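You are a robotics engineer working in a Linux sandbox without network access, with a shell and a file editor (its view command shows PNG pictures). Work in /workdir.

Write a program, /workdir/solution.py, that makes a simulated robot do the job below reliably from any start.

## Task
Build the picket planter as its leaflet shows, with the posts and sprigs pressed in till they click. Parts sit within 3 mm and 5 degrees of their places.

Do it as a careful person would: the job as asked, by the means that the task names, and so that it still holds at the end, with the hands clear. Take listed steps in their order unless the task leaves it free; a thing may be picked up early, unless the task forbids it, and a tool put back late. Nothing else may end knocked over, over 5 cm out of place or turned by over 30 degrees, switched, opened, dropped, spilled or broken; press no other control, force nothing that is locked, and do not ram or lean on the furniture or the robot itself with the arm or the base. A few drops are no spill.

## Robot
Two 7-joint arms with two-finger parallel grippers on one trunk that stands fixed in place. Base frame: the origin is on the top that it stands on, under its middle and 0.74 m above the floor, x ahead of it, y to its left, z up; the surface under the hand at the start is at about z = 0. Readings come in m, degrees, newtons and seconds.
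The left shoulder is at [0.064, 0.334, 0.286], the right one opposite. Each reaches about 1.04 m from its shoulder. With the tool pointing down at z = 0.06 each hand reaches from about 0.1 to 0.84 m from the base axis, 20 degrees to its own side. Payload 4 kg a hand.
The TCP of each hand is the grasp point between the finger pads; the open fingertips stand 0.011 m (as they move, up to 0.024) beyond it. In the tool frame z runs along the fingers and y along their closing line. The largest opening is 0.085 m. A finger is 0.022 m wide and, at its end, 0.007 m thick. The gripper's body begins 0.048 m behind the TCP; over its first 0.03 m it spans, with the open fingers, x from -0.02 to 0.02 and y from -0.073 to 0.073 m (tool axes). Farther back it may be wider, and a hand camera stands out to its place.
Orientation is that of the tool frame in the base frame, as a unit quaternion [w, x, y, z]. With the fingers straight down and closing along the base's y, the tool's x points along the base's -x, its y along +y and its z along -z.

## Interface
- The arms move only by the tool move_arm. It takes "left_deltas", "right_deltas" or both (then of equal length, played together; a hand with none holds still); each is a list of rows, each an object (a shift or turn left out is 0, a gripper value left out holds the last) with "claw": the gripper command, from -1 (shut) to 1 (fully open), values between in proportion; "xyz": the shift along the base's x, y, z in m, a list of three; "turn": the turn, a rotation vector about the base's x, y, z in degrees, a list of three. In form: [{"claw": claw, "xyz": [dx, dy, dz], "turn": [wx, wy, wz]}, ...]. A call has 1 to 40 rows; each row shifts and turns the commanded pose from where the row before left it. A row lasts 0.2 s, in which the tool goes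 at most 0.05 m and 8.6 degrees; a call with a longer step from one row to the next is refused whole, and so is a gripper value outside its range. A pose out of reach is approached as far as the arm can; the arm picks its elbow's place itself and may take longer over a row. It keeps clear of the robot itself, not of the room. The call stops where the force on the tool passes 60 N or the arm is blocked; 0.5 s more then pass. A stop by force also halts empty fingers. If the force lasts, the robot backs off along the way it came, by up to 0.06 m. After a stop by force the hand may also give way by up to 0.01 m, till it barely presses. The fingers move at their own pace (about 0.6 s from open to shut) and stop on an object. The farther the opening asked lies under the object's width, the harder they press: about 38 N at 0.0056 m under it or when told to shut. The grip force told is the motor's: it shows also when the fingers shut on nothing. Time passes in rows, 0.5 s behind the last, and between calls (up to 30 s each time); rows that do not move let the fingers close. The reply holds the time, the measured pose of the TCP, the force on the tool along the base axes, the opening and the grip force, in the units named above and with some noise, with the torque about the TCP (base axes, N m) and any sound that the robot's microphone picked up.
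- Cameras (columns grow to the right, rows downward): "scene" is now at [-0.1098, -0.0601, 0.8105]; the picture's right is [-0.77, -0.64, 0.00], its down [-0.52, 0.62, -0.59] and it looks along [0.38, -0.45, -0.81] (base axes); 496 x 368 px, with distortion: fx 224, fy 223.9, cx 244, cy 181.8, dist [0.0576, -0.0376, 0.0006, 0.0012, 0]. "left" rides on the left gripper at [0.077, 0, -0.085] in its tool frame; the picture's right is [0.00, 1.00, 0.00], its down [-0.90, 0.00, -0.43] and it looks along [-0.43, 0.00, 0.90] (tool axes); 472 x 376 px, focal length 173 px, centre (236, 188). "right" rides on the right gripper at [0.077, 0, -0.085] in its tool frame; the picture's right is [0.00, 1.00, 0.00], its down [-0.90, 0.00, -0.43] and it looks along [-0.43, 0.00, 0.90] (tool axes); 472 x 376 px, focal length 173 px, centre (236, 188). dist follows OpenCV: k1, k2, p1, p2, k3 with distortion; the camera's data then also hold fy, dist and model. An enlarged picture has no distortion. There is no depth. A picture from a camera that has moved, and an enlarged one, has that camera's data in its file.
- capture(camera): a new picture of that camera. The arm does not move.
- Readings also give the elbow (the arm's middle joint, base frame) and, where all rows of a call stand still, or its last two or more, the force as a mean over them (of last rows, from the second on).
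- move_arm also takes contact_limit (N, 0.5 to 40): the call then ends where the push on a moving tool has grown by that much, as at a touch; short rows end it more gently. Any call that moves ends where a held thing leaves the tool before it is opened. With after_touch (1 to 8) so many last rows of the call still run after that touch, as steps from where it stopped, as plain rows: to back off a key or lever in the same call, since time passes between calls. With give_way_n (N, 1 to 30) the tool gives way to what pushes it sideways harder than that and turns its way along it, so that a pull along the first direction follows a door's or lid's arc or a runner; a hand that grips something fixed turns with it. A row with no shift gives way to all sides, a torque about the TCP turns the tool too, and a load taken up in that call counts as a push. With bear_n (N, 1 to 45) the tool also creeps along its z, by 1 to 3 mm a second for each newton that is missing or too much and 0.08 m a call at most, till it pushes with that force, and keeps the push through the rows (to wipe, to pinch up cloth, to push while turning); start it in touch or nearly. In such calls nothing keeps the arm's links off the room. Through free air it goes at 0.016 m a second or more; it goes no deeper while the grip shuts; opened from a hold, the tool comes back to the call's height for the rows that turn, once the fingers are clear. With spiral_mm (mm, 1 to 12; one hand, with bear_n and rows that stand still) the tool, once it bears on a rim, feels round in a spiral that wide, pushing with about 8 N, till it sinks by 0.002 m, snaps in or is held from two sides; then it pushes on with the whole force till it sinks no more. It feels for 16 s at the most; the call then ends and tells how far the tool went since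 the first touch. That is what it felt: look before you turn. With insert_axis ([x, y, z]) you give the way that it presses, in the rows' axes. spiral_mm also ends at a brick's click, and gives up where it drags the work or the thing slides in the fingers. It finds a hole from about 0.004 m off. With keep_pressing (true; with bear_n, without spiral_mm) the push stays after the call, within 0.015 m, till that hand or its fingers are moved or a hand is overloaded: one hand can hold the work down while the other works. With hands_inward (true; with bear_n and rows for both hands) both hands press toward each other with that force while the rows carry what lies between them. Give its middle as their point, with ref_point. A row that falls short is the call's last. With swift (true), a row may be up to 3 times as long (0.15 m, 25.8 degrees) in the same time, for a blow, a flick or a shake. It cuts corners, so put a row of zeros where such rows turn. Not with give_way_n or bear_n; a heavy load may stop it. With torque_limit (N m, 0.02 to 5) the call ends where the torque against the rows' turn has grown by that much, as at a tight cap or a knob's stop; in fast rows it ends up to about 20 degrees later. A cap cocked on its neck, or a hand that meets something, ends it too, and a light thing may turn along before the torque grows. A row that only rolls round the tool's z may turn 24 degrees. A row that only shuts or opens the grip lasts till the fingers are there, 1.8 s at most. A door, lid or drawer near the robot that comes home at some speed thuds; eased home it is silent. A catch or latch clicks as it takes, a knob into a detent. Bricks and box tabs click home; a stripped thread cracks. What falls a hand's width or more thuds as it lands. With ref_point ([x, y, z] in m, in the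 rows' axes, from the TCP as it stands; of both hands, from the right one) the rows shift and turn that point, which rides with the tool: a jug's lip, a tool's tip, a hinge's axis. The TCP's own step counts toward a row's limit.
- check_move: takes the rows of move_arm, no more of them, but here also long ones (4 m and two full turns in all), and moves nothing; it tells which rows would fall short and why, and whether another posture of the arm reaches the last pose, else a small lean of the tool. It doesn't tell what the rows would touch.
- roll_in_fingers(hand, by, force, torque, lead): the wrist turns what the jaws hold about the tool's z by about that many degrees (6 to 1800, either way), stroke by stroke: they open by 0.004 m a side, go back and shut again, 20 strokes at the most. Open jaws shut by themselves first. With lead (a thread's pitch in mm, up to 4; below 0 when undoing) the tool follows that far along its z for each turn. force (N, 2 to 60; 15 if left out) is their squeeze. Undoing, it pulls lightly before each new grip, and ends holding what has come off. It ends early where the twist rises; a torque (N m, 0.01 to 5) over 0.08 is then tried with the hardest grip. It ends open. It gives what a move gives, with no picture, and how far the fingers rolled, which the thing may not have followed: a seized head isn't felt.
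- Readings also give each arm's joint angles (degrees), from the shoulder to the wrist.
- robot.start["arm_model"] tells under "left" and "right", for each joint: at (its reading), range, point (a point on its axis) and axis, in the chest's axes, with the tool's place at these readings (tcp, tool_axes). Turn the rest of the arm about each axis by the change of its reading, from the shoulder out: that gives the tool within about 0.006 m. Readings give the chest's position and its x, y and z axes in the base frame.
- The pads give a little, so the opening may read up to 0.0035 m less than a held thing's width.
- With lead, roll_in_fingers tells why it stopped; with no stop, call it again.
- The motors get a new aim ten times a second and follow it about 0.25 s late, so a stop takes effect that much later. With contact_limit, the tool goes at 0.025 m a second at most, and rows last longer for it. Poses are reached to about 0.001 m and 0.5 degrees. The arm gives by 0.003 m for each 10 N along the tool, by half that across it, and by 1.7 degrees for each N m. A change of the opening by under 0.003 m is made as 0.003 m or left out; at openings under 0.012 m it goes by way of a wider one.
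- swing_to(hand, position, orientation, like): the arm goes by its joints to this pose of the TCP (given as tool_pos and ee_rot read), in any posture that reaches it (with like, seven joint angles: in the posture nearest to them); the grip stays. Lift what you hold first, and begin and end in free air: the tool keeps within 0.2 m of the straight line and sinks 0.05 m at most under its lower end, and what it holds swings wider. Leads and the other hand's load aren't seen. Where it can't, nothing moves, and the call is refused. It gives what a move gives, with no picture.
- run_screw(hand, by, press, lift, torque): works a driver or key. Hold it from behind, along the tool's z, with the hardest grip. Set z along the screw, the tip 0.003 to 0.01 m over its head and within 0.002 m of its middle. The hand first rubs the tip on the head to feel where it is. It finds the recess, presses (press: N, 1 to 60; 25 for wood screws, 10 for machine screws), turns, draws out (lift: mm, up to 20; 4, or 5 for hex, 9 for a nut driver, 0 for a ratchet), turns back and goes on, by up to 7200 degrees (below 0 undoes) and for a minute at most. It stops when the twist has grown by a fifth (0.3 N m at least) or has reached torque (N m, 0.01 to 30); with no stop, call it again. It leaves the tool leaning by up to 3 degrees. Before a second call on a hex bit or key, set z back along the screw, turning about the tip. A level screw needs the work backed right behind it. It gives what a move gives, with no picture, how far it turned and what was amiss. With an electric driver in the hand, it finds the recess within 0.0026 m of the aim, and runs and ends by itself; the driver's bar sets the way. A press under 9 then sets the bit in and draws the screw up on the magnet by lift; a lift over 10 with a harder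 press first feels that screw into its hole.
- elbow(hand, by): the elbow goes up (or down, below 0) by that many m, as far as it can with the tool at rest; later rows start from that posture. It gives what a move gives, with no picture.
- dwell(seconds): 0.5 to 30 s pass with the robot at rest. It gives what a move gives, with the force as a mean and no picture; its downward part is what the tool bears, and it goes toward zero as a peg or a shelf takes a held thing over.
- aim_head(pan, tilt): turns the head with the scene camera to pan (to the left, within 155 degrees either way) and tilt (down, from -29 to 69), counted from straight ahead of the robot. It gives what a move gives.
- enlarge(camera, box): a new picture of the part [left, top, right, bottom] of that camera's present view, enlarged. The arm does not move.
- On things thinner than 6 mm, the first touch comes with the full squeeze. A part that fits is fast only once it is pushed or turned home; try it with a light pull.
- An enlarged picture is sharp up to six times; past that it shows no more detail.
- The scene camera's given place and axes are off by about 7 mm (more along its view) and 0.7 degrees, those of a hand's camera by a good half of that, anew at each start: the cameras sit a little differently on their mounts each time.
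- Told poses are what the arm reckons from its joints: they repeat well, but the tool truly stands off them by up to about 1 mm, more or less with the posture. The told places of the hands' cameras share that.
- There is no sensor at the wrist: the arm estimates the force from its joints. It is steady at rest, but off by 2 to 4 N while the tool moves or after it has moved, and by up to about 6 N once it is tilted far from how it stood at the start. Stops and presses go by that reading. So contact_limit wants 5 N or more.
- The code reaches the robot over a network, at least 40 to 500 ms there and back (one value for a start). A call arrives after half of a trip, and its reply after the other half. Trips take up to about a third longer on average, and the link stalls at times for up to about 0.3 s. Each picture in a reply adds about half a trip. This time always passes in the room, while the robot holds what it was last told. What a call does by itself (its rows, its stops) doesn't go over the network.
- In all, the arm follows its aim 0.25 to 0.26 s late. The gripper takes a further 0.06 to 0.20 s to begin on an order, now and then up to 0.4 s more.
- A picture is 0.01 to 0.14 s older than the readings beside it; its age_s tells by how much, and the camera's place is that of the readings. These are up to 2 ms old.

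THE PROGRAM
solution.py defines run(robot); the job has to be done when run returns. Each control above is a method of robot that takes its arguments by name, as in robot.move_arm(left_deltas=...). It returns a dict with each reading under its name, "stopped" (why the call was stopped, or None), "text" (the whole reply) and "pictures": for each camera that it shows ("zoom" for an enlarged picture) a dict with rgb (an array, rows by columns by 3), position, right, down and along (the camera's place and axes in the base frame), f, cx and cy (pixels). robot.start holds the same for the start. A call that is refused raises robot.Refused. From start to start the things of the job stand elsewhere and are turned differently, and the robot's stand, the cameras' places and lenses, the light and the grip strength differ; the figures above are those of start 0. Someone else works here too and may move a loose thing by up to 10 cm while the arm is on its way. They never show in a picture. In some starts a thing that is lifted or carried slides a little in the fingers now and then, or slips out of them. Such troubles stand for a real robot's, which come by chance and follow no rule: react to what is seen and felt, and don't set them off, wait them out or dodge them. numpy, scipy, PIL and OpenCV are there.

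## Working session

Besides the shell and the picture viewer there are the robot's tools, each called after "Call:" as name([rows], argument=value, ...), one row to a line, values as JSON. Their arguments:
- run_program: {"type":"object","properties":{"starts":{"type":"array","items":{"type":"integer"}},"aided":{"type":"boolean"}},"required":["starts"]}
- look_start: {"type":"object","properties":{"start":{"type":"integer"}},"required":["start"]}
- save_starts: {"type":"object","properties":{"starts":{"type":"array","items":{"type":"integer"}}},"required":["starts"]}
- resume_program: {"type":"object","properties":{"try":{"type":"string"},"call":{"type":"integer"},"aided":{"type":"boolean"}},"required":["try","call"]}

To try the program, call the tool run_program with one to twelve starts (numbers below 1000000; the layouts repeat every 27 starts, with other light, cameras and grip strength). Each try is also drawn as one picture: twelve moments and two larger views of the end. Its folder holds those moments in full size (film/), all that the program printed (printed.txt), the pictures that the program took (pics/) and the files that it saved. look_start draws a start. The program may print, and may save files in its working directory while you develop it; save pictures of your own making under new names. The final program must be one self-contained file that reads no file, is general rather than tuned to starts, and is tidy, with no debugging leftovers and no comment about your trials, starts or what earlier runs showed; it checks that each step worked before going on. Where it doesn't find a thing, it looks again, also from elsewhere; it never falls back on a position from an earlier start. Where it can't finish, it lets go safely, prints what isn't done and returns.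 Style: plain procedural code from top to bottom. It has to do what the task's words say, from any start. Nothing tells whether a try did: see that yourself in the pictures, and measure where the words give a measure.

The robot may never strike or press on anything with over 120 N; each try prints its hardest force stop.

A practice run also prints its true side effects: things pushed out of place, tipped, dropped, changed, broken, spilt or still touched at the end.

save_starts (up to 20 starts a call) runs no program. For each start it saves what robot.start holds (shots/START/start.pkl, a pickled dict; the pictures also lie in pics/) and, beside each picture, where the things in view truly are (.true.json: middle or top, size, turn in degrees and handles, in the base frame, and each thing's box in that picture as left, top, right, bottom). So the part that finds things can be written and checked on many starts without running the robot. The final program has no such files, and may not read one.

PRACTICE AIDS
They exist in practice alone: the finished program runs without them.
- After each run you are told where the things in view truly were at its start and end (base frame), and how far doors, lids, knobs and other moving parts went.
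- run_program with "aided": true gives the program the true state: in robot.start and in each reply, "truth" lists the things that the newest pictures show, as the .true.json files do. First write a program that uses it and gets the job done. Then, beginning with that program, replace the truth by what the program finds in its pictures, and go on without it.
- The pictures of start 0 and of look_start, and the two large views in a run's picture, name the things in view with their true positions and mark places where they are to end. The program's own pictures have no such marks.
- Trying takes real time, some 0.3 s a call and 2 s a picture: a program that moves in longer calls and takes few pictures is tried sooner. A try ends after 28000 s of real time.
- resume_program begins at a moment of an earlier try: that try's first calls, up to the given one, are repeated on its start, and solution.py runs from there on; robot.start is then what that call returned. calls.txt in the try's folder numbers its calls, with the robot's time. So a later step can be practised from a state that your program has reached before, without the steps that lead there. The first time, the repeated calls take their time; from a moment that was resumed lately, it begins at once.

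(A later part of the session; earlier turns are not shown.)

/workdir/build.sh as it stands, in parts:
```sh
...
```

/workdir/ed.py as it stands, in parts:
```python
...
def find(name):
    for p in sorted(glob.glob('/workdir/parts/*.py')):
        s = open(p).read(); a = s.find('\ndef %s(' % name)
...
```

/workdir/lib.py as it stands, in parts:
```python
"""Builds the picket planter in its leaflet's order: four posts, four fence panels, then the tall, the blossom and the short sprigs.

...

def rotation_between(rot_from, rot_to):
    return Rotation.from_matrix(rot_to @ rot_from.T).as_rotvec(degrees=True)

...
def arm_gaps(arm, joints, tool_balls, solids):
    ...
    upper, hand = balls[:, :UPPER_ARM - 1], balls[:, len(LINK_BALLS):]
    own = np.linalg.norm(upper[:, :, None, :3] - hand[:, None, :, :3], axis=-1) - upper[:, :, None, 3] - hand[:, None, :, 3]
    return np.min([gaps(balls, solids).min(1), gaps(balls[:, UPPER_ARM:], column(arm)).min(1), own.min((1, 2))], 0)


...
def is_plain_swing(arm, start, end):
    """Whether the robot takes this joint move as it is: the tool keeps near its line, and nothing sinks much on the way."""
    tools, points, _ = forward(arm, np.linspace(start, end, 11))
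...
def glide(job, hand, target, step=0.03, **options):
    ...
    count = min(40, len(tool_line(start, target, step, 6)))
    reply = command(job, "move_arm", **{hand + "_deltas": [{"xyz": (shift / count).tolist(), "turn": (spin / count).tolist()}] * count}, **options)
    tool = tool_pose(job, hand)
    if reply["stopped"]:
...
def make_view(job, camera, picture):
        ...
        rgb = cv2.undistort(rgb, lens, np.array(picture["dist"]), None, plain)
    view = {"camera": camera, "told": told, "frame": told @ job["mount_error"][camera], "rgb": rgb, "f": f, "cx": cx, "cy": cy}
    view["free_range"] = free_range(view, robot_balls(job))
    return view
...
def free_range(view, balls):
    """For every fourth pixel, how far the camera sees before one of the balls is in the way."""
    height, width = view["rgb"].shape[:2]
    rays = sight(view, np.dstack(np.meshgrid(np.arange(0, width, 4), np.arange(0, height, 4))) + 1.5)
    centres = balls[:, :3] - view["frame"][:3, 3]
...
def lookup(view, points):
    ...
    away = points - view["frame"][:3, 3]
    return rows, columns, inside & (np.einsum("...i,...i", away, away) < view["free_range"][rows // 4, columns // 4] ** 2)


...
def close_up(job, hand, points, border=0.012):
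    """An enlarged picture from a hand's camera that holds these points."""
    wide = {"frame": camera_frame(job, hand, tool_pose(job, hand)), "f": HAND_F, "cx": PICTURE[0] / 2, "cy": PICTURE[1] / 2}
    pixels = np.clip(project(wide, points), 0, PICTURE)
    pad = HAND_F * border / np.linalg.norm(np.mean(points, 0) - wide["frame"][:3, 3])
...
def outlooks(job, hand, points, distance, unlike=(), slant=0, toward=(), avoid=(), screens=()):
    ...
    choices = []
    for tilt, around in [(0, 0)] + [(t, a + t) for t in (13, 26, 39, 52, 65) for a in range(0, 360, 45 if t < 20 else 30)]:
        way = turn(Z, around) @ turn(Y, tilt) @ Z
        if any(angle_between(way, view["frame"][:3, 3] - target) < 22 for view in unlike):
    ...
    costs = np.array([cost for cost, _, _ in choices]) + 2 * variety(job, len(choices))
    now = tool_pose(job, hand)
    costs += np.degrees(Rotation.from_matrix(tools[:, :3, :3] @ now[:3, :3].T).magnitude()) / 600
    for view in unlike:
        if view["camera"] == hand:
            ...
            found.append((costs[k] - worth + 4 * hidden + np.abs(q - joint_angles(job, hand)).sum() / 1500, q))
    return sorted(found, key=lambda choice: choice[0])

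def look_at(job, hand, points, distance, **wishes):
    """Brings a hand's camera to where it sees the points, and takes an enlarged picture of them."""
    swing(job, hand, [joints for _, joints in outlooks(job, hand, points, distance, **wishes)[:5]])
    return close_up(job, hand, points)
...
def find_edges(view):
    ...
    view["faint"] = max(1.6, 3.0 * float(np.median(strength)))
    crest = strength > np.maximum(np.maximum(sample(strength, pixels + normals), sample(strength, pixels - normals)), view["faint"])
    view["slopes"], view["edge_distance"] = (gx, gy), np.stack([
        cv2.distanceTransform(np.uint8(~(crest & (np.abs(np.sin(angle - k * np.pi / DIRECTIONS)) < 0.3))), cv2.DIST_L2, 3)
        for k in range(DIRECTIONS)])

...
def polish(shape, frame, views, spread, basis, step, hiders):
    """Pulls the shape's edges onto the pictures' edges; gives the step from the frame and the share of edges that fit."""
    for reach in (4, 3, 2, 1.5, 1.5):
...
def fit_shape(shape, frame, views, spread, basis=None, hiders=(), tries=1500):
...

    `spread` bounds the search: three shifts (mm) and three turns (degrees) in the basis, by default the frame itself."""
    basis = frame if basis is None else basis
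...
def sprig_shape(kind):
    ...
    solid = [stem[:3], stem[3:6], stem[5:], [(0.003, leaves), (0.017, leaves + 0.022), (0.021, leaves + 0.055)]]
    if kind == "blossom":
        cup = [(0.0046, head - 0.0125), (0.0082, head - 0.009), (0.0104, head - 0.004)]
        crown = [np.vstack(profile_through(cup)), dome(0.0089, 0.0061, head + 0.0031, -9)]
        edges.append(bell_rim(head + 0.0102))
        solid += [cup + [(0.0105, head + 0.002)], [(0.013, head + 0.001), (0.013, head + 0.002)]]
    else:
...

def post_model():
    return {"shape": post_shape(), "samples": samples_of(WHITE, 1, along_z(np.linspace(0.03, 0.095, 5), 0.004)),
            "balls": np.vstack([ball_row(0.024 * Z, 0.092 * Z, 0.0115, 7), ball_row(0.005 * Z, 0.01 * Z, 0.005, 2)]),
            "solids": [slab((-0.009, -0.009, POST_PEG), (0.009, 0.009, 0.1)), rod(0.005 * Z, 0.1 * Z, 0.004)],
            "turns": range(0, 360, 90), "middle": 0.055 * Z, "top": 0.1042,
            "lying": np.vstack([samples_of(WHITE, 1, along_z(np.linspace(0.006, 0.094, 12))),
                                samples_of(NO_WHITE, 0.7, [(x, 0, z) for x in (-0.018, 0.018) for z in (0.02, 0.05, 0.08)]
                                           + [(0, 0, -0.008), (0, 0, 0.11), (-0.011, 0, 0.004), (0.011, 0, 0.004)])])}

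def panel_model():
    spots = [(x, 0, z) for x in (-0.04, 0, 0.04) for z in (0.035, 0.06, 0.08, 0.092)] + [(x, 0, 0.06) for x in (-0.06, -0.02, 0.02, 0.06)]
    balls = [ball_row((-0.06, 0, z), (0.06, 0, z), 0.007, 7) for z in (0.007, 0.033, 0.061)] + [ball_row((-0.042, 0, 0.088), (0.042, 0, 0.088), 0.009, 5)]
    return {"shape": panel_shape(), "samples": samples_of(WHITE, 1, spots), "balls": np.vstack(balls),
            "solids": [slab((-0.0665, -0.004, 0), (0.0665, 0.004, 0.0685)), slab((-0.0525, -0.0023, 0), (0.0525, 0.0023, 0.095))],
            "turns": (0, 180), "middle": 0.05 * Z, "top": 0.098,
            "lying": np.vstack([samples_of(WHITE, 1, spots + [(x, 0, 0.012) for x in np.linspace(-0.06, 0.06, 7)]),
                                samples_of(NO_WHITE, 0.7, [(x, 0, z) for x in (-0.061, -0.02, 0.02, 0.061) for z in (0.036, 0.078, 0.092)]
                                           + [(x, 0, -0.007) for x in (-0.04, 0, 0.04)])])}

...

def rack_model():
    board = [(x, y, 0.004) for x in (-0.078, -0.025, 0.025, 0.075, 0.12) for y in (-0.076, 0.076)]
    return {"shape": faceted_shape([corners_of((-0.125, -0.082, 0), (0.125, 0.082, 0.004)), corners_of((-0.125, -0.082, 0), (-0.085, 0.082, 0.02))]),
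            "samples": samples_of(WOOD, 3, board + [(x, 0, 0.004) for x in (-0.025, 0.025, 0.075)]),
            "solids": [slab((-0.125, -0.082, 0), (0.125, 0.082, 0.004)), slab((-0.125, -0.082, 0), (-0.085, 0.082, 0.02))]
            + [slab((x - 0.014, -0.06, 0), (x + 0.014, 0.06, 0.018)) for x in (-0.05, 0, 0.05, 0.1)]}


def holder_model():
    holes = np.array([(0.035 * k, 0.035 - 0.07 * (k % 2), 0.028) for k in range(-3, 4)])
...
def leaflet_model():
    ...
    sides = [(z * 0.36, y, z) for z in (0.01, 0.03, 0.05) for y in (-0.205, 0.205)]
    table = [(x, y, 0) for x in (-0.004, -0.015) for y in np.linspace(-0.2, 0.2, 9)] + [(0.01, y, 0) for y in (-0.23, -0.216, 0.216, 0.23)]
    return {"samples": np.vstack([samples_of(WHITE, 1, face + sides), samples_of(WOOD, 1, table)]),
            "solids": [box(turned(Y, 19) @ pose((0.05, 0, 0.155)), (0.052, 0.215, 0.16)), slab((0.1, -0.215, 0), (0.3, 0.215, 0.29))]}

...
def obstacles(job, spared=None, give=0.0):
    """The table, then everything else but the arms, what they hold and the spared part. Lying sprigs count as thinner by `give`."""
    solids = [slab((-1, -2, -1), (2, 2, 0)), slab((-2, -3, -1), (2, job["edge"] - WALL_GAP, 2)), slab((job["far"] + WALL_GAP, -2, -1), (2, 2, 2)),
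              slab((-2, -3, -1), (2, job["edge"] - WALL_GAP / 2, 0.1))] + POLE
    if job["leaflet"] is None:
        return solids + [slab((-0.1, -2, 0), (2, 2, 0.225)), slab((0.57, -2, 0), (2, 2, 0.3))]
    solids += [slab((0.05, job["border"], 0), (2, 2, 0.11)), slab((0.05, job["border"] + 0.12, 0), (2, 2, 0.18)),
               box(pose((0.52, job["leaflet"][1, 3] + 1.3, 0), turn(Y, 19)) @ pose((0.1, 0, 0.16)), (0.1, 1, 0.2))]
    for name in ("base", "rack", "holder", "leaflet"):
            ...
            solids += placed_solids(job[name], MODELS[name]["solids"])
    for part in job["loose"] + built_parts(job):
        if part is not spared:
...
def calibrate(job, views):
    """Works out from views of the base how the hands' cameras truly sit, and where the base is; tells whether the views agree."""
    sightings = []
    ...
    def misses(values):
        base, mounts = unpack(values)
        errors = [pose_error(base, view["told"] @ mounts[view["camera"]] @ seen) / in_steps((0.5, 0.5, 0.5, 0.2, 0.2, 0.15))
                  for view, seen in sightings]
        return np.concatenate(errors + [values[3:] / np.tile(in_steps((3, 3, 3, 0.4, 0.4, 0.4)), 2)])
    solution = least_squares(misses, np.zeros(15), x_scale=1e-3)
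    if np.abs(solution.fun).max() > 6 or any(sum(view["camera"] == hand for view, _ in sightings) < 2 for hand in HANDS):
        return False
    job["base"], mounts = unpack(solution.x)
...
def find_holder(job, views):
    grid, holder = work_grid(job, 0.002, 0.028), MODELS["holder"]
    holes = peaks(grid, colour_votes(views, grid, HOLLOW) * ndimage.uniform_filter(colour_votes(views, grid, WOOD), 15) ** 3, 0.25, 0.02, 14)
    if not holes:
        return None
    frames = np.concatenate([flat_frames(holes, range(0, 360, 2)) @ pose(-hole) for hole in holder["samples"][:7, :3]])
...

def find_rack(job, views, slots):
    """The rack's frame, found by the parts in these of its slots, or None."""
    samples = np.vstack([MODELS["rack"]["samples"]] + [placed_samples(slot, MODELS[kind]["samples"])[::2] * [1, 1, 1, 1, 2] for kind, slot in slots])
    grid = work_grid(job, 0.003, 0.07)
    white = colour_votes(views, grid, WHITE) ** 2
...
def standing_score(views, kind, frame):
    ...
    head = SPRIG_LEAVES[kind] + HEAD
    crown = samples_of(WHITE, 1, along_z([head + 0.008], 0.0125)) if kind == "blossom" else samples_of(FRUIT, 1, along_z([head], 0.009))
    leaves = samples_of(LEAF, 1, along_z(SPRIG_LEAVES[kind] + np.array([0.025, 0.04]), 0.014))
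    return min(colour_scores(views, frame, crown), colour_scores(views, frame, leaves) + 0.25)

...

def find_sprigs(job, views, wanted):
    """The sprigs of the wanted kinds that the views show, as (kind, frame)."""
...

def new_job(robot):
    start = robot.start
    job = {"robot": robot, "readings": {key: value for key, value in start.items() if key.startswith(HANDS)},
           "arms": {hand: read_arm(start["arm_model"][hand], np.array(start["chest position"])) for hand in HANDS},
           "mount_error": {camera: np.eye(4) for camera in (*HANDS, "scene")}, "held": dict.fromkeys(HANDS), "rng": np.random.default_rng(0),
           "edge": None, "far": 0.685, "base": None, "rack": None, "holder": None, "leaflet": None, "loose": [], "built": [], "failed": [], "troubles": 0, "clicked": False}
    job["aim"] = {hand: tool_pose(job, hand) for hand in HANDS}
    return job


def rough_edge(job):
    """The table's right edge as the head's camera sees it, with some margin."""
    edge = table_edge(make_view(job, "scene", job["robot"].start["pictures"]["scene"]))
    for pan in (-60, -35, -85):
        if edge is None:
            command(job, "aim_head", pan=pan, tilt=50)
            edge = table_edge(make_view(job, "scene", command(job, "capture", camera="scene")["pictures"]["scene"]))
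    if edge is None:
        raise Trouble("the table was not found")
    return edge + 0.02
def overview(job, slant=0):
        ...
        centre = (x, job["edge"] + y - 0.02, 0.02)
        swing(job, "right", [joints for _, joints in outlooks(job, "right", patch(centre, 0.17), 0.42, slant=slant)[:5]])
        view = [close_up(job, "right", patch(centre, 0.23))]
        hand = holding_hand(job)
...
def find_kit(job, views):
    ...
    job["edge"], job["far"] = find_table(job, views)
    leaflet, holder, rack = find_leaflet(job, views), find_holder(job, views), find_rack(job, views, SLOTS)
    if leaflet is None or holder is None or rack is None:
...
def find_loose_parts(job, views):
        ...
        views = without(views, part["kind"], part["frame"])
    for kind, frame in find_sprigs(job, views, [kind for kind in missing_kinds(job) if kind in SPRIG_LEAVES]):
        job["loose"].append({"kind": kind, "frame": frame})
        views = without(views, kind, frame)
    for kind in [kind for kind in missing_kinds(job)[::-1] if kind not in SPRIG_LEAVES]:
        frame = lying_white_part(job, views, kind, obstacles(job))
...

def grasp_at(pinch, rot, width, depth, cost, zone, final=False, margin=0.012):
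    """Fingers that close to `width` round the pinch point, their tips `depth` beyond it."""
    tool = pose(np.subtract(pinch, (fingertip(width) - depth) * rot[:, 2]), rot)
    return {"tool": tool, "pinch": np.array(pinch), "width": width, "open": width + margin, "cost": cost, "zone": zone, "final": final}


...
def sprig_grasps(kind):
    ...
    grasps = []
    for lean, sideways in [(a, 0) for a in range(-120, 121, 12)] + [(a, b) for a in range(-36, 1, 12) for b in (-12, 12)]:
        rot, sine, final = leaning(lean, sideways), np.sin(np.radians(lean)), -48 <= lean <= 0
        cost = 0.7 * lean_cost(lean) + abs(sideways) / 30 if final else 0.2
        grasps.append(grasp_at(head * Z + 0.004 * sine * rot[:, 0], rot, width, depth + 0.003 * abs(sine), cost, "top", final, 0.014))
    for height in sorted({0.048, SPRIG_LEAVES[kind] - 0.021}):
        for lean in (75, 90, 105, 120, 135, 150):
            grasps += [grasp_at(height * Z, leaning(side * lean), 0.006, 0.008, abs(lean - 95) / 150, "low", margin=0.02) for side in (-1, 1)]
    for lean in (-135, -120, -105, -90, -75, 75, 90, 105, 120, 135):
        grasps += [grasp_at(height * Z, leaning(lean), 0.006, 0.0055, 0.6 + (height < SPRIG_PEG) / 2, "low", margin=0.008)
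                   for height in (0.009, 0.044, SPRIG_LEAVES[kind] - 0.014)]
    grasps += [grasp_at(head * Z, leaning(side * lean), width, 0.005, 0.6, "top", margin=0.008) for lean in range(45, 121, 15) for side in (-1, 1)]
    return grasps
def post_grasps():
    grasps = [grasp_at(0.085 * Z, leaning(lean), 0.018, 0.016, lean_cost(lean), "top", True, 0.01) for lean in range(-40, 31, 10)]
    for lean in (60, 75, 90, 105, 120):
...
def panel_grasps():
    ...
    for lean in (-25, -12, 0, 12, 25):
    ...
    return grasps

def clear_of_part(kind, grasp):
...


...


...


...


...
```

```bash
cd /workdir && python3 - <<'E'
from ed import *
S=[
('''"""Builds the picket planter in its leaflet's order: four posts, four fence panels, then the tall, the blossom and the short sprigs.''',
 '''"""Builds the picket planter in its leaflet's order: posts, fence panels, then the tall, blossom and short sprigs.'''),
('''"""Whether the robot takes this joint move as it is: the tool keeps near its line, and nothing sinks much on the way."""''',
 '''"""Whether the robot takes this joint move as it is: the tool keeps near its line, and nothing sinks much."""'''),
('''    reply = command(job, "move_arm", **{hand + "_deltas": [{"xyz": (shift / count).tolist(), "turn": (spin / count).tolist()}] * count}, **options)
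''','''    row = {"xyz": (shift / count).tolist(), "turn": (spin / count).tolist()}
    reply = command(job, "move_arm", **{hand + "_deltas": [row] * count}, **options)
'''),
('''    height, width = view["rgb"].shape[:2]
    return (np.abs(pixels[..., 0] - width / 2) < width / 2 - border - 1) & (np.abs(pixels[..., 1] - height / 2) < height / 2 - border - 1)''',
'''    rows, columns = np.divide(view["rgb"].shape[:2], 2)
    return (abs(pixels[..., 0] - columns) < columns - border - 1) & (abs(pixels[..., 1] - rows) < rows - border - 1)'''),
('''    view["slopes"], view["edge_distance"] = (gx, gy), np.stack([
        cv2.distanceTransform(np.uint8(~(crest & (np.abs(np.sin(angle - k * np.pi / DIRECTIONS)) < 0.3))), cv2.DIST_L2, 3)
        for k in range(DIRECTIONS)])''',
'''    edges = [crest & (np.abs(np.sin(angle - k * np.pi / DIRECTIONS)) < 0.3) for k in range(DIRECTIONS)]
    view["edge_distance"] = np.stack([cv2.distanceTransform(np.uint8(~mask), cv2.DIST_L2, 3) for mask in edges])
    view["slopes"] = gx, gy'''),
('''    crest = strength > np.maximum(np.maximum(sample(strength, pixels + normals), sample(strength, pixels - normals)),
                                  view["faint"])''',
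'''    beside = np.maximum(sample(strength, pixels + normals), sample(strength, pixels - normals))
    crest = strength > np.maximum(beside, view["faint"])'''),
('''"""Pulls the shape's edges onto the pictures' edges; gives the step from the frame and the share of edges that fit."""''',
 '''"""Pulls the shape's edges onto the pictures' edges; gives the step from the frame and the share that fits."""'''),
('''    `spread` bounds the search: three shifts (mm) and three turns (degrees) in the basis, by default the frame itself."""''',
 '''    `spread` bounds the search: three shifts (mm) and three turns (degrees) in the basis, by default the frame."""'''),
('''"""The table, then everything else but the arms, what they hold and the spared part. Lying sprigs count as thinner by `give`."""
    solids = [slab((-1, -2, -1), (2, 2, 0)), slab((-2, -3, -1), (2, job["edge"] - WALL_GAP, 2)),
              slab((job["far"] + WALL_GAP, -2, -1), (2, 2, 2)),
              slab((-2, -3, -1), (2, job["edge"] - WALL_GAP / 2, 0.1))] + POLE''',
'''"""The table, then everything else but the arms, what they hold and the spared part.

    Lying sprigs count as thinner by `give`."""
    solids = [slab((-1, -2, -1), (2, 2, 0)),
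              slab((-2, -3, -1), (2, job["edge"] - WALL_GAP, 2)),
              slab((job["far"] + WALL_GAP, -2, -1), (2, 2, 2)),
              slab((-2, -3, -1), (2, job["edge"] - WALL_GAP / 2, 0.1))] + POLE'''),
('''"""Works out from views of the base how the hands' cameras truly sit, and where the base is; tells whether the views agree."""''',
 '''"""Works out from views of the base where it is and how the hands' cameras sit; tells whether the views agree."""'''),
('''        errors = [pose_error(base, view["told"] @ mounts[view["camera"]] @ seen) / in_steps((0.5, 0.5, 0.5, 0.2, 0.2, 0.15))
                  for view, seen in sightings]''',
'''        noise = in_steps((0.5, 0.5, 0.5, 0.2, 0.2, 0.15))
        errors = [pose_error(base, view["told"] @ mounts[view["camera"]] @ seen) / noise for view, seen in sightings]'''),
('''    if np.abs(solution.fun).max() > 6 or any(sum(view["camera"] == hand for view, _ in sightings) < 2
                                             for hand in HANDS):''',
'''    cameras = [view["camera"] for view, _ in sightings]
    if np.abs(solution.fun).max() > 6 or min(map(cameras.count, HANDS)) < 2:'''),
('''    samples = np.vstack([MODELS["rack"]["samples"]] + [placed_samples(slot, MODELS[kind]["samples"])[::2] * [1, 1, 1, 1, 2] for kind, slot in slots])
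''','''    parts = [placed_samples(slot, MODELS[kind]["samples"])[::2] * [1, 1, 1, 1, 2] for kind, slot in SLOTS]
    samples = np.vstack([MODELS["rack"]["samples"]] + parts)
'''),
('''def find_rack(job, views, slots):
    """The rack's frame, found by the parts in these of its slots, or None."""''','''def find_rack(job, views):
    """The rack's frame, found by the parts that stand in it, or None."""'''),
('find_rack(job, views, SLOTS)','find_rack(job, views)'),
('''"""Among the tool poses, the cheapest at which the fingers have room and the arm can go the way that belongs to it."""''',
 '''"""Among the tool poses, the cheapest at which the fingers have room and the arm can go its way."""'''),
('''    costs = costs + 0.7 * (1 - room / 0.01) ** 2 + (1 - berth / 0.03) ** 2 + 0.2 * np.abs(span - 0.47) / 0.25 + variety(job, 1)
''','''    costs = costs + 0.7 * (1 - room / 0.01) ** 2 + (1 - berth / 0.03) ** 2 + 0.8 * np.abs(span - 0.47) + variety(job, 1)
'''),
('''"""From a part's place to where it is held while the camera looks: up, and away from the other sprigs or from a near shoulder."""''',
 '''"""From a part's place to where it is held for a look: up, and away from the other sprigs or a near shoulder."""'''),
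('''    tools = np.concatenate([job["base"] @ frame @ turned(Z, spin) @ [grasp_at(pinch, leaning(lean), 0, 0, 0, "top")["tool"] for lean in leans]
                            for spin in range(0, 360, 30)])''',
'''    on_top = [grasp_at(pinch, leaning(lean), 0, 0, 0, "top")["tool"] for lean in leans]
    tools = np.concatenate([job["base"] @ frame @ turned(Z, spin) @ on_top for spin in range(0, 360, 30)])'''),
('''    costs += np.degrees(Rotation.from_matrix(tools[giver][:, :3, :3] @ tool_pose(job, giver)[:3, :3].T).magnitude()) / 900
''','''    costs += turn_angles(tool_pose(job, giver), tools[giver]) / 900
'''),
('''    now = tool_pose(job, hand)
    costs += np.degrees(Rotation.from_matrix(tools[:, :3, :3] @ now[:3, :3].T).magnitude()) / 600
''','''    costs += turn_angles(tool_pose(job, hand), tools) / 600
'''),
('''        pick = dict(route[1], cost=route[0]) if route else cheapest([dict(start, cost=start["cost"] + pick_cost(start["grasp"]) + 3) for start in starts])
''','''        if route:
            pick = dict(route[1], cost=route[0])
        else:
            pick = cheapest(dict(start, cost=start["cost"] + pick_cost(start["grasp"]) + 3) for start in starts)
'''),
('''"""Fits the held part to the views. Mostly it can slide, and turn about the closing line. A sprig is a little squashed."""''',
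 '''"""Fits the held part to the views; gives its frame and the share of edges that fit, 0 if the colours disagree.

    Mostly a part can slide, and turn about the closing line. A sprig is a little squashed."""'''),
('''"""Brings the other hand's camera to where it sees these points from the side that this hand's own camera can't judge."""''',
 '''"""Brings the other hand's camera to where it sees these points from the side that this hand's can't judge."""'''),
('''"""Pushes straight down, harder step by step, till the part clicks, slides in the fingers or the push is at its limit."""''',
 '''"""Pushes straight down, ever harder, till the part clicks or slides in the fingers, or the push is at its limit."""'''),
('''"""Puts the held part into its place. A post or sprig is home once it has clicked, a panel once it is seen to be down."""''',
 '''"""Puts the held part in. A post or sprig is home once it has clicked, a panel once it is seen to be down."""'''),
('''"""Gets a hand that is down among the things into free air: straight up if it holds a part, else along its fingers."""''',
 '''"""Gets a hand from among the things into free air: straight up if it holds a part, else along its fingers."""'''),
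('''"""Runs a step and tells whether it worked. If not, it prints why and counts the trouble, also against the present hold."""''',
 '''"""Runs a step and tells whether it worked. If not, prints why and counts that, also against the present hold."""'''),
('''    own = np.linalg.norm(upper[:, :, None, :3] - hand[:, None, :, :3],
                         axis=-1) - upper[:, :, None, 3] - hand[:, None, :, 3]
''','''    apart = np.linalg.norm(upper[:, :, None, :3] - hand[:, None, :, :3], axis=-1)
    own = apart - upper[:, :, None, 3] - hand[:, None, :, 3]
'''),
('''"frame": told @ job["mount_error"][camera], "rgb": rgb, "f": f, "cx": cx,
            "cy": cy}''','''"frame": told @ job["mount_error"][camera],
            "rgb": rgb, "f": f, "cx": cx, "cy": cy}'''),
('''    return rows, columns, inside & (np.einsum("...i,...i", away,
                                              away) < view["free_range"][rows // 4, columns // 4] ** 2)''',
'''    in_front = np.einsum("...i,...i", away, away) < view["free_range"][rows // 4, columns // 4] ** 2
    return rows, columns, inside & in_front'''),
('''tool_pose(job, hand)), "f": HAND_F, "cx": PICTURE[0] / 2,
            "cy": PICTURE[1] / 2}''','''tool_pose(job, hand)),
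            "f": HAND_F, "cx": PICTURE[0] / 2, "cy": PICTURE[1] / 2}'''),
('''    for tilt, around in [(0, 0)] + [(t, a + t) for t in (13, 26, 39, 52, 65)
                                    for a in range(0, 360, 45 if t < 20 else 30)]:''',
'''    slanted = [(tilt, a + tilt) for tilt in (13, 26, 39, 52, 65) for a in range(0, 360, 45 if tilt < 20 else 30)]
    for tilt, around in [(0, 0)] + slanted:'''),
('''    spots = [(x, 0, z) for x in (-0.04, 0, 0.04)
             for z in (0.035, 0.06, 0.08, 0.092)] + [(x, 0, 0.06) for x in (-0.06, -0.02, 0.02, 0.06)]
    balls = [ball_row((-0.06, 0, z), (0.06, 0, z), 0.007, 7)
             for z in (0.007, 0.033, 0.061)] + [ball_row((-0.042, 0, 0.088), (0.042, 0, 0.088), 0.009, 5)]
''','''    spots = [(x, 0, z) for x in (-0.04, 0, 0.04) for z in (0.035, 0.06, 0.08, 0.092)]
    spots += [(x, 0, 0.06) for x in (-0.06, -0.02, 0.02, 0.06)]
    beside = [(x, 0, z) for x in (-0.061, -0.02, 0.02, 0.061) for z in (0.036, 0.078, 0.092)]
    beside += [(x, 0, -0.007) for x in (-0.04, 0, 0.04)]
    balls = [ball_row((-0.06, 0, z), (0.06, 0, z), 0.007, 7) for z in (0.007, 0.033, 0.061)]
    balls += [ball_row((-0.042, 0, 0.088), (0.042, 0, 0.088), 0.009, 5)]
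'''),
('''samples_of(NO_WHITE, 0.7, [(x, 0, z) for x in (-0.061, -0.02, 0.02, 0.061) for z in (0.036, 0.078, 0.092)]
                                           + [(x, 0, -0.007) for x in (-0.04, 0, 0.04)])])}''','''samples_of(NO_WHITE, 0.7, beside)])}'''),
('''samples_of(NO_WHITE, 0.7, [(x, 0, z) for x in (-0.018, 0.018) for z in (0.02, 0.05, 0.08)]
                                           + [(0, 0, -0.008), (0, 0, 0.11), (-0.011, 0, 0.004), (0.011, 0, 0.004)])])}''','''samples_of(NO_WHITE, 0.7, beside)])}'''),
('''def post_model():
''','''def post_model():
    beside = [(x, 0, z) for x in (-0.018, 0.018) for z in (0.02, 0.05, 0.08)]
    beside += [(0, 0, -0.008), (0, 0, 0.11), (-0.011, 0, 0.004), (0.011, 0, 0.004)]
'''),
('''    table = [(x, y, 0) for x in (-0.004, -0.015)
             for y in np.linspace(-0.2, 0.2, 9)] + [(0.01, y, 0) for y in (-0.23, -0.216, 0.216, 0.23)]
''','''    table = [(x, y, 0) for x in (-0.004, -0.015) for y in np.linspace(-0.2, 0.2, 9)]
    table += [(0.01, y, 0) for y in (-0.23, -0.216, 0.216, 0.23)]
'''),
('''    holes = peaks(grid, colour_votes(views, grid, HOLLOW) * ndimage.uniform_filter(colour_votes(views, grid, WOOD),
                                                                                   15) ** 3, 0.25, 0.02, 14)
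''','''    wood = ndimage.uniform_filter(colour_votes(views, grid, WOOD), 15)
    holes = peaks(grid, colour_votes(views, grid, HOLLOW) * wood ** 3, 0.25, 0.02, 14)
'''),
('''    crown = samples_of(WHITE, 1, along_z([head + 0.008],
                                         0.0125)) if kind == "blossom" else samples_of(FRUIT, 1, along_z([head], 0.009))
''','''    if kind == "blossom":
        crown = samples_of(WHITE, 1, along_z([head + 0.008], 0.0125))
    else:
        crown = samples_of(FRUIT, 1, along_z([head], 0.009))
'''),
('''    for lean, sideways in [(a, 0) for a in range(-120, 121, 12)] + [(a, b) for a in range(-36, 1, 12)
                                                                    for b in (-12, 12)]:''',
'''    leans = [(a, 0) for a in range(-120, 121, 12)] + [(a, b) for a in range(-36, 1, 12) for b in (-12, 12)]
    for lean, sideways in leans:'''),
('''    across, squash = basis[:3, 1] @ frame[:3, :3], (kind in SPRIG_LEAVES) * SPRIG_GIVE / (opening(job, hand)
                                                                                          + SPRIG_GIVE)
''','''    across = basis[:3, 1] @ frame[:3, :3]
    squash = (kind in SPRIG_LEAVES) * SPRIG_GIVE / (opening(job, hand) + SPRIG_GIVE)
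'''),
('''    if refit(job, part, views, 8 if len(views) > 1 else 10) < GOOD_FIT or fit_share(part["kind"], part["frame"],
                                                                                    views[-1]) < 0.75 * GOOD_FIT:''',
'''    share = refit(job, part, views, 8 if len(views) > 1 else 10)
    if share < GOOD_FIT or fit_share(part["kind"], part["frame"], views[-1]) < 0.75 * GOOD_FIT:'''),
('''        if gaps(place_balls(tool, hand_balls(grasp["open"])),
                obstacles(job, part, option["give"] + 0.002)).min() > -0.0015:''',
'''        solids = obstacles(job, part, option["give"] + 0.002)
        if gaps(place_balls(tool, hand_balls(grasp["open"])), solids).min() > -0.0015:'''),
('''    planter, hiders = planter_shape(job), placed_pieces(held_frame(job, hand),
                                                        MODELS[PLACES[place][0]]["shape"]["pieces"])
''','''    planter = planter_shape(job)
    hiders = placed_pieces(held_frame(job, hand), MODELS[PLACES[place][0]]["shape"]["pieces"])
'''),
('''        glide(job, hand, shifted(job["aim"][hand], (home[2, 3] + ENTRY[kind] + 0.013 - job["aim"][hand][2, 3]) * Z),
              0.01)
''','''        rise = home[2, 3] + ENTRY[kind] + 0.013 - job["aim"][hand][2, 3]
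        glide(job, hand, shifted(job["aim"][hand], rise * Z), 0.01)
'''),
('''    align(job, views, planter_shape(dict(job, built=[other for other in job["built"] if other != place])), place,
          placed_pieces(home, shape["pieces"]))
''','''    align(job, views, planter_shape(but_for(job, place)), place, placed_pieces(home, shape["pieces"]))
'''),
('''obstacles(dict(job, built=[other for other in job["built"] if other != place]))''','obstacles(but_for(job, place))'),
('''        if held["grasp"]["final"] and (direct := place_option(job, hand, place, held["grasp"], obstacles(job),
                                                              held["grip"])):
''','''        direct = held["grasp"]["final"] and place_option(job, hand, place, held["grasp"], obstacles(job), held["grip"])
        if direct:
'''),
('''            passes = route[2]
            pass_over(job, hand, passes[0]["grasp"]) if passes else set_in(job, hand, place)
            return
''','''            passes = route[2]
            if passes:
                pass_over(job, hand, passes[0]["grasp"])
            else:
                set_in(job, hand, place)
            return
'''),
('''    return sorted(found, key=lambda choice: choice[0])''','''    return [q for _, q in sorted(found, key=lambda choice: choice[0])[:5]]'''),
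('''swing(job, hand, [joints for _, joints in outlooks(job, hand, points, distance, **wishes)[:5]])''','''swing(job, hand, outlooks(job, hand, points, distance, **wishes))'''),
('''        swing(job, "right",
              [joints for _, joints in outlooks(job, "right", patch(centre, 0.17), 0.42, slant=slant)[:5]])''',
'''        swing(job, "right", outlooks(job, "right", patch(centre, 0.17), 0.42, slant=slant))'''),
('''    choices = outlooks(job, OTHER[hand], points, 0.27, toward=[0.7 * Z + side, 0.7 * Z - side], avoid=avoid,
                       screens=screens)
    swing(job, OTHER[hand], [joints for _, joints in choices[:5]])''',
'''    toward = [0.7 * Z + side, 0.7 * Z - side]
    swing(job, OTHER[hand], outlooks(job, OTHER[hand], points, 0.27, toward=toward, avoid=avoid, screens=screens))'''),
('''swing(job, camera, [joints for _, joints in choices[:5]])''','swing(job, camera, choices)'),
('''    return grasp["zone"] == "flat" or gaps(place_balls(grasp["tool"], hand_balls(grasp["open"])),
                                           MODELS[kind]["solids"]).min() > 0.001''',
'''    hand = place_balls(grasp["tool"], hand_balls(grasp["open"]))
    return grasp["zone"] == "flat" or gaps(hand, MODELS[kind]["solids"]).min() > 0.001'''),
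('''            grasps += [grasp_at(height * Z, leaning(side * lean), 0.006, 0.008, abs(lean - 95) / 150, "low",
                                margin=0.02) for side in (-1, 1)]''','''            grasps += [grasp_at(height * Z, leaning(side * lean), 0.006, 0.008, abs(lean - 95) / 150, "low", 0.02)
                       for side in (-1, 1)]'''),
('''        grasps += [grasp_at(height * Z, leaning(lean), 0.006, 0.0055, 0.6 + (height < SPRIG_PEG) / 2, "low",
                            margin=0.008)''','''        grasps += [grasp_at(height * Z, leaning(lean), 0.006, 0.0055, 0.6 + (height < SPRIG_PEG) / 2, "low", 0.008)'''),
('''width, 0.005, 0.6, "top", margin=0.008)''','''width, 0.005, 0.6, "top", 0.008)'''),
('''        grasps.append(grasp_at(head * Z + 0.004 * sine * rot[:, 0], rot, width, depth + 0.003 * abs(sine), cost, "top",
                               final, 0.014))''','''        pinch = head * Z + 0.004 * sine * rot[:, 0]
        grasps.append(grasp_at(pinch, rot, width, depth + 0.003 * abs(sine), cost, "top", 0.014, final))'''),
('''lean_cost(lean), "top", True, 0.01)''','''lean_cost(lean), "top", 0.01, final=True)'''),
('''    grasps = [grasp_at((x * np.sign(lean), 0, 0.061), leaning(lean), 0.008, 0.011, lean_cost(lean) + 8 * x, "top", True,
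                       0.012)
''','''    grasps = [grasp_at((x * np.sign(lean), 0, 0.061), leaning(lean), 0.008, 0.011, lean_cost(lean) + 8 * x, "top",
                       final=True)
'''),
('''            grasps += [grasp_at((0, 0, height), rot, 0.025, 0.0022 - abs(lean) / 9000, 0.1 + abs(lean) / 25, "flat",
                                margin=0.007) for height in (0.036, 0.082)]''',
'''            grasps += [grasp_at(height * Z, rot, 0.025, 0.0022 - abs(lean) / 9000, 0.1 + abs(lean) / 25, "flat", 0.007)
                       for height in (0.036, 0.082)]'''),
('''def grasp_at(pinch, rot, width, depth, cost, zone, final=False, margin=0.012):
    """Fingers that close to `width` round the pinch point, their tips `depth` beyond it."""''',
'''def grasp_at(pinch, rot, width, depth, cost, zone, margin=0.012, final=False):
    """Fingers that come `margin` wider than `width` and close round the pinch point, their tips `depth` beyond it."""'''),
('''"open": width + margin, "cost": cost, "zone": zone,
            "final": final}''','''"open": width + margin,
            "cost": cost, "zone": zone, "final": final}'''),
]
for a,b in S: sub(a,b)
after('rotation_between','''
def turn_angles(frame, others):
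    """By how many degrees each of the other frames is turned from this one."""
    return np.degrees(Rotation.from_matrix(others[:, :3, :3] @ frame[:3, :3].T).magnitude())
''')
after('built_parts','''
def but_for(job, place):
    """The job as it would be without the part at this place."""
    return dict(job, built=[other for other in job["built"] if other != place])
''')
put('rack_model','''
def rack_model():
    blocks = [((-0.125, -0.082, 0), (0.125, 0.082, 0.004)), ((-0.125, -0.082, 0), (-0.085, 0.082, 0.02))]
    rails = [((x - 0.014, -0.06, 0), (x + 0.014, 0.06, 0.018)) for x in (-0.05, 0, 0.05, 0.1)]
    board = [(x, y, 0.004) for x in (-0.078, -0.025, 0.025, 0.075, 0.12) for y in (-0.076, 0.076)]
    return {"shape": faceted_shape([corners_of(*block) for block in blocks]),
            "samples": samples_of(WOOD, 3, board + [(x, 0, 0.004) for x in (-0.025, 0.025, 0.075)]),
            "solids": [slab(*block) for block in blocks + rails]}
''')
put('new_job','''
def new_job(robot):
    start = robot.start
    job = {"robot": robot,
           "readings": {key: value for key, value in start.items() if key.startswith(HANDS)},
           "arms": {hand: read_arm(start["arm_model"][hand], np.array(start["chest position"])) for hand in HANDS},
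           "mount_error": {camera: np.eye(4) for camera in (*HANDS, "scene")},
           "rng": np.random.default_rng(0),
           "edge": None, "far": 0.685,       # the table's right edge (y) and, till it is seen, a limit ahead (x)
           "base": None, "rack": None, "holder": None, "leaflet": None,
           "loose": [],                      # parts that stand or lie about: kind and frame
           "held": dict.fromkeys(HANDS),     # for each hand None, or kind, grasp and the part's frame in the tool's
           "built": [],                      # indices into PLACES
           "failed": [],                     # tool poses at which a pick did not work
           "troubles": 0,                    # failed steps since the last part went in
           "clicked": False}
    job["aim"] = {hand: tool_pose(job, hand) for hand in HANDS}
    return job
''')
put('find_sprigs','''
def standing_sprigs(job, views, wanted):
    """The sprigs of the wanted kinds that stand in the holder or in open holes of the base, as (kind, frame)."""
    found, wanted = [], list(wanted)
    holes = carry(job["holder"], MODELS["holder"]["samples"][:7, :3])
    guesses = [(kind, pose(hole - SPRIG_PEG * Z)) for hole in holes for kind in sorted(set(wanted))]
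    guesses += [(kind, job["base"] @ frame) for kind, frame in (PLACES[place] for place in open_places(job))]
    while wanted:
        best = max((guess for guess in guesses if guess[0] in wanted), key=lambda guess: standing_score(views, *guess))
        if standing_score(views, *best) < 0.5:
            break
        found.append(best)
        wanted.remove(best[0])
        views = without(views, *best)
    return found


def lying_sprigs(job, views, wanted):
    """The sprigs of the wanted kinds that lie about, as (kind, frame); the plainest are taken first."""
    found, left_over, known = [], views, obstacles(job)[1:]

    def is_wanted(kind):
        alike = ("blossom",) if kind == "blossom" else ("tall", "short")
        return sum(other in alike for other, _ in found) < sum(other in alike for other in wanted)

    def score(guess):
        return lying_score(left_over, *guess, known) if is_wanted(guess[0]) else 0

    for _ in range(3):
        if len(found) == len(wanted):
            break
        guesses = [(kind, lying_sprig(left_over, kind, place, known))
                   for place in leafy_places(job, left_over, 2 * (len(wanted) - len(found)))
                   for kind in sorted(set(wanted))]
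        for least in (0.8, 0.7, 0.6, 0.5):
            count = len(found)
            while guesses and score(best := max(guesses, key=score)) >= least:
                found.append(best)
                left_over = without(left_over, *best)
            if len(found) > count:
                break
    return sort_by_length(views, found, wanted)
''')
sub('''    for kind, frame in find_sprigs(job, views, [kind for kind in missing_kinds(job) if kind in SPRIG_LEAVES]):
        job["loose"].append({"kind": kind, "frame": frame})
        views = without(views, kind, frame)
''','''    for finder in (standing_sprigs, lying_sprigs):
        for kind, frame in finder(job, views, [kind for kind in missing_kinds(job) if kind in SPRIG_LEAVES]):
            job["loose"].append({"kind": kind, "frame": frame})
            views = without(views, kind, frame)
''')
import glob,re
for p in sorted(glob.glob('parts/*.py')):
    s=open(p).read(); s=re.sub(r'\n{4,}','\n\n\n',s.strip('\n'))+'\n'
    open(p,'w').write(('' if '00_' in p else '\n\n')+s)
E
./build.sh; awk 'length>120 {print NR": "$0}' lib.py; cat parts_033/*.py > lib_old.py; python3 - <<'E'
import lib,lib_old,numpy as np
def same(a,b):
    if isinstance(a,dict): return a.keys()==b.keys() and all(same(a[k],b[k]) for k in a)
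    if isinstance(a,(list,tuple)): return len(a)==len(b) and all(same(x,y) for x,y in zip(a,b))
    if isinstance(a,str): return a==b
    return np.allclose(a,b)
print([same(getattr(lib,n),getattr(lib_old,n)) for n in('GRASPS','MODELS','PLACES','SLOTS')])
E
cat t_sv.py
```

```text
[True, True, True, True]
from fake import *
from ovl import L,draw,sheet
from t_refit import err
import re,glob,sys,time,os
def surveys(pat):
    for d in sorted(glob.glob(pat)):
        txt=open(d+'/printed.txt').read()
        for m in re.finditer(r'RECOVER #(\d+).*?STOCK #(\d+)',txt,re.S):
            a,b=int(m[1]),int(m[2]); vs=[L(d+'/v%d.pkl'%n) for n in range(a+1,b+1) if os.path.exists(d+'/v%d.pkl'%n)]
            yield d,a,load(d+'/job_%d.pkl'%a),vs
for d,a,job,views in surveys(sys.argv[1]):
    t=time.time(); hand=holding_hand(job)
    if hand and has_lost(job,hand): job['held'][hand]=None
    if len(sys.argv)>2: job['loose']=[p for p in job['loose'] if 'slot' in p]
    ok=take_stock(job,views); T={'truth':[t for v in views for t in v['truth']]}
    print(d[5:],a,ok,' | '.join('%s %s'%(p['kind'][:2],err(p,T)) for p in job['loose'] if p['kind'] in SPRIG_LEAVES),'t%.0f'%(time.time()-t),flush=True)
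```

```bash
cd /workdir && mkdir -p old && cp lib_old.py old/lib.py && cp fake.py ovl.py sheet.py t_sv.py t_refit.py old/ && (timeout 560 python3 t_sv.py 'runs/029*' x > tmp/sv_new.txt 2>&1 & (timeout 560 python3 old/t_sv.py 'runs/029*' x > tmp/sv_old.txt 2>&1); wait); cut -c1-170 tmp/sv_new.txt; echo; cut -c1-170 tmp/sv_old.txt | diff - <(cut -c1-170 tmp/sv_new.txt) | grep '^<' | head -20
```

```text
029_start29 285 True bl [ 1 -3 -2] +2 | sh [ 3  1 -1] +0 | ta [1 0 2] +0 | sh [ 1 -1 -1] -1 | bl [2 0 1] +1 | sh [ 2 -2  1] -1 | sh [ 2  0 -2] +1 t42
029_start32 293 True bl [ 1 -1 -1] +1 | bl [ 0 -1 -2] +0 | sh [ 2 -1 -2] -1 | sh [ 1  1 -1] +1 | ta [1 2 1] +1 | sh [2 0 0] +0 | sh [ 0  2 -2] -1 t52
029_start39 347 True sh [ 1 -1  1] +0 | bl [ 1 -2  1] -3 | bl [ 2 -3  1] -2 | sh [ 1 -1 -2] +0 | sh [ 3 -3 10] -11 | sh [-1 -1  6] -7 t54
029_start41 403 True sh [-2  0  1] +1 | sh [-1 -3 -1] +0 | bl [-1 -1  0] +1 | sh [-3  0 -3] +5 | sh [ 1 -4 -8] -7 t58
029_start41 526 True sh [-1  1 -8] -9 | sh [-3 -1  3] -2 | sh [-2 -1  4] +4 t72
029_start42 567 True sh [-2 -2 -1] -1 t95
029_start45 397 True sh [1 0 1] +0 | sh [2 1 1] +1 | sh [ 1  0 -1] +2 | sh [ 0  1 -1] +1 t45
029_start45 440 True sh [ 1 -1  1] +0 | sh [ 2 -1  0] +1 | sh [ 1 -2 -1] +0 | sh [0 0 9] +9 t56
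029_start45 469 True sh [1 0 1] +0 | sh [ 3  0 -1] +1 | sh [0 0 4] -7 | sh [ 1 -2 -1] +0 t55

< 029_start29 285 True bl [ 1 -3 -2] +2 | sh [ 3  1 -1] +0 | ta [1 0 2] +0 | sh [ 1 -1 -1] -1 | bl [2 0 1] +1 | sh [ 2 -2  1] -1 | sh [ 2  0 -2] +1 t46
< 029_start32 293 True bl [ 1 -1 -1] +1 | bl [ 0 -1 -2] +0 | sh [ 2 -1 -2] -1 | sh [ 1  1 -1] +1 | ta [1 2 1] +1 | sh [2 0 0] +0 | sh [ 0  2 -2] -1 t54
< 029_start39 347 True sh [ 1 -1  1] +0 | bl [ 1 -2  1] -3 | bl [ 2 -3  1] -2 | sh [ 1 -1 -2] +0 | sh [ 3 -3 10] -11 | sh [-1 -1  6] -7 t59
< 029_start41 403 True sh [-2  0  1] +1 | sh [-1 -3 -1] +0 | bl [-1 -1  0] +1 | sh [-3  0 -3] +5 | sh [ 1 -4 -8] -7 t57
< 029_start41 526 True sh [-1  1 -8] -9 | sh [-3 -1  3] -2 | sh [-2 -1  4] +4 t70
< 029_start42 567 True sh [-2 -2 -1] -1 t99
< 029_start45 397 True sh [1 0 1] +0 | sh [2 1 1] +1 | sh [ 1  0 -1] +2 | sh [ 0  1 -1] +1 t44
< 029_start45 469 True sh [1 0 1] +0 | sh [ 3  0 -1] +1 | sh [0 0 4] -7 | sh [ 1 -2 -1] +0 t56
```

```bash
cd /workdir && ls && cat build.sh && wc -l parts/*.py solution.py && ls runs | tail -20
```

```text
__pycache__
build.sh
ed.py
exp
fake.py
fk0.py
lay.py
lib.py
lib_old.py
mont.py
o1.txt
o2.txt
old
ortho0.py
ovl.py
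p1.py
p2.py
p3.py
p4.py
p5.py
p6.py
parts
parts_026
parts_028
parts_029
parts_033
pics
rep.py
rows.pkl
runs
shapes_p.py
sheet.py
shots
show.py
solution.py
start0
t_adopt.py
t_b2.py
t_b3.py
t_base.py
t_bell.py
t_cal.py
t_col.py
t_col2.py
t_dim.py
t_dim2.py
t_dim3.py
t_find.py
t_grip.py
t_kin.py
t_low.py
t_met.py
t_met2.py
t_none.py
t_o.py
t_peg.py
t_peg2.py
t_plan.py
t_rack.py
t_ref.py
t_refit.py
t_room.py
t_s2.py
t_seat.py
t_seat2.py
t_seek.py
t_seq.py
t_shape.py
t_sprig.py
t_stand.py
t_sv.py
t_sw.py
t_tight.py
t_v.py
t_watch.py
tmp
v
wrap.py
#!/bin/bash
# usage: build.sh [experiment file]
cd /workdir
cat parts/*.py > lib.py
if [ -n "$1" ]; then cat lib.py "$@" > solution.py; else cp lib.py solution.py; fi
python3 -m py_compile solution.py
    89 parts/00_head.py
    89 parts/10_kin.py
   218 parts/20_clear.py
   168 parts/30_move.py
   171 parts/40_cam.py
    86 parts/42_colour.py
   211 parts/44_fit.py
   176 parts/46_shapes.py
    81 parts/50_room.py
   290 parts/52_find.py
   162 parts/54_survey.py
   342 parts/60_plan.py
    90 parts/70_hold.py
   133 parts/72_take.py
   152 parts/74_set.py
   102 parts/80_main.py
  2560 solution.py
  5120 total
028_start26
028_start3
028_start4
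028_start6
029_start29
029_start32
029_start35
029_start36
029_start37
029_start38
029_start39
029_start41
029_start42
029_start44
029_start45
029_start47
030_start45
031_start45
032_start45
033_start45
```

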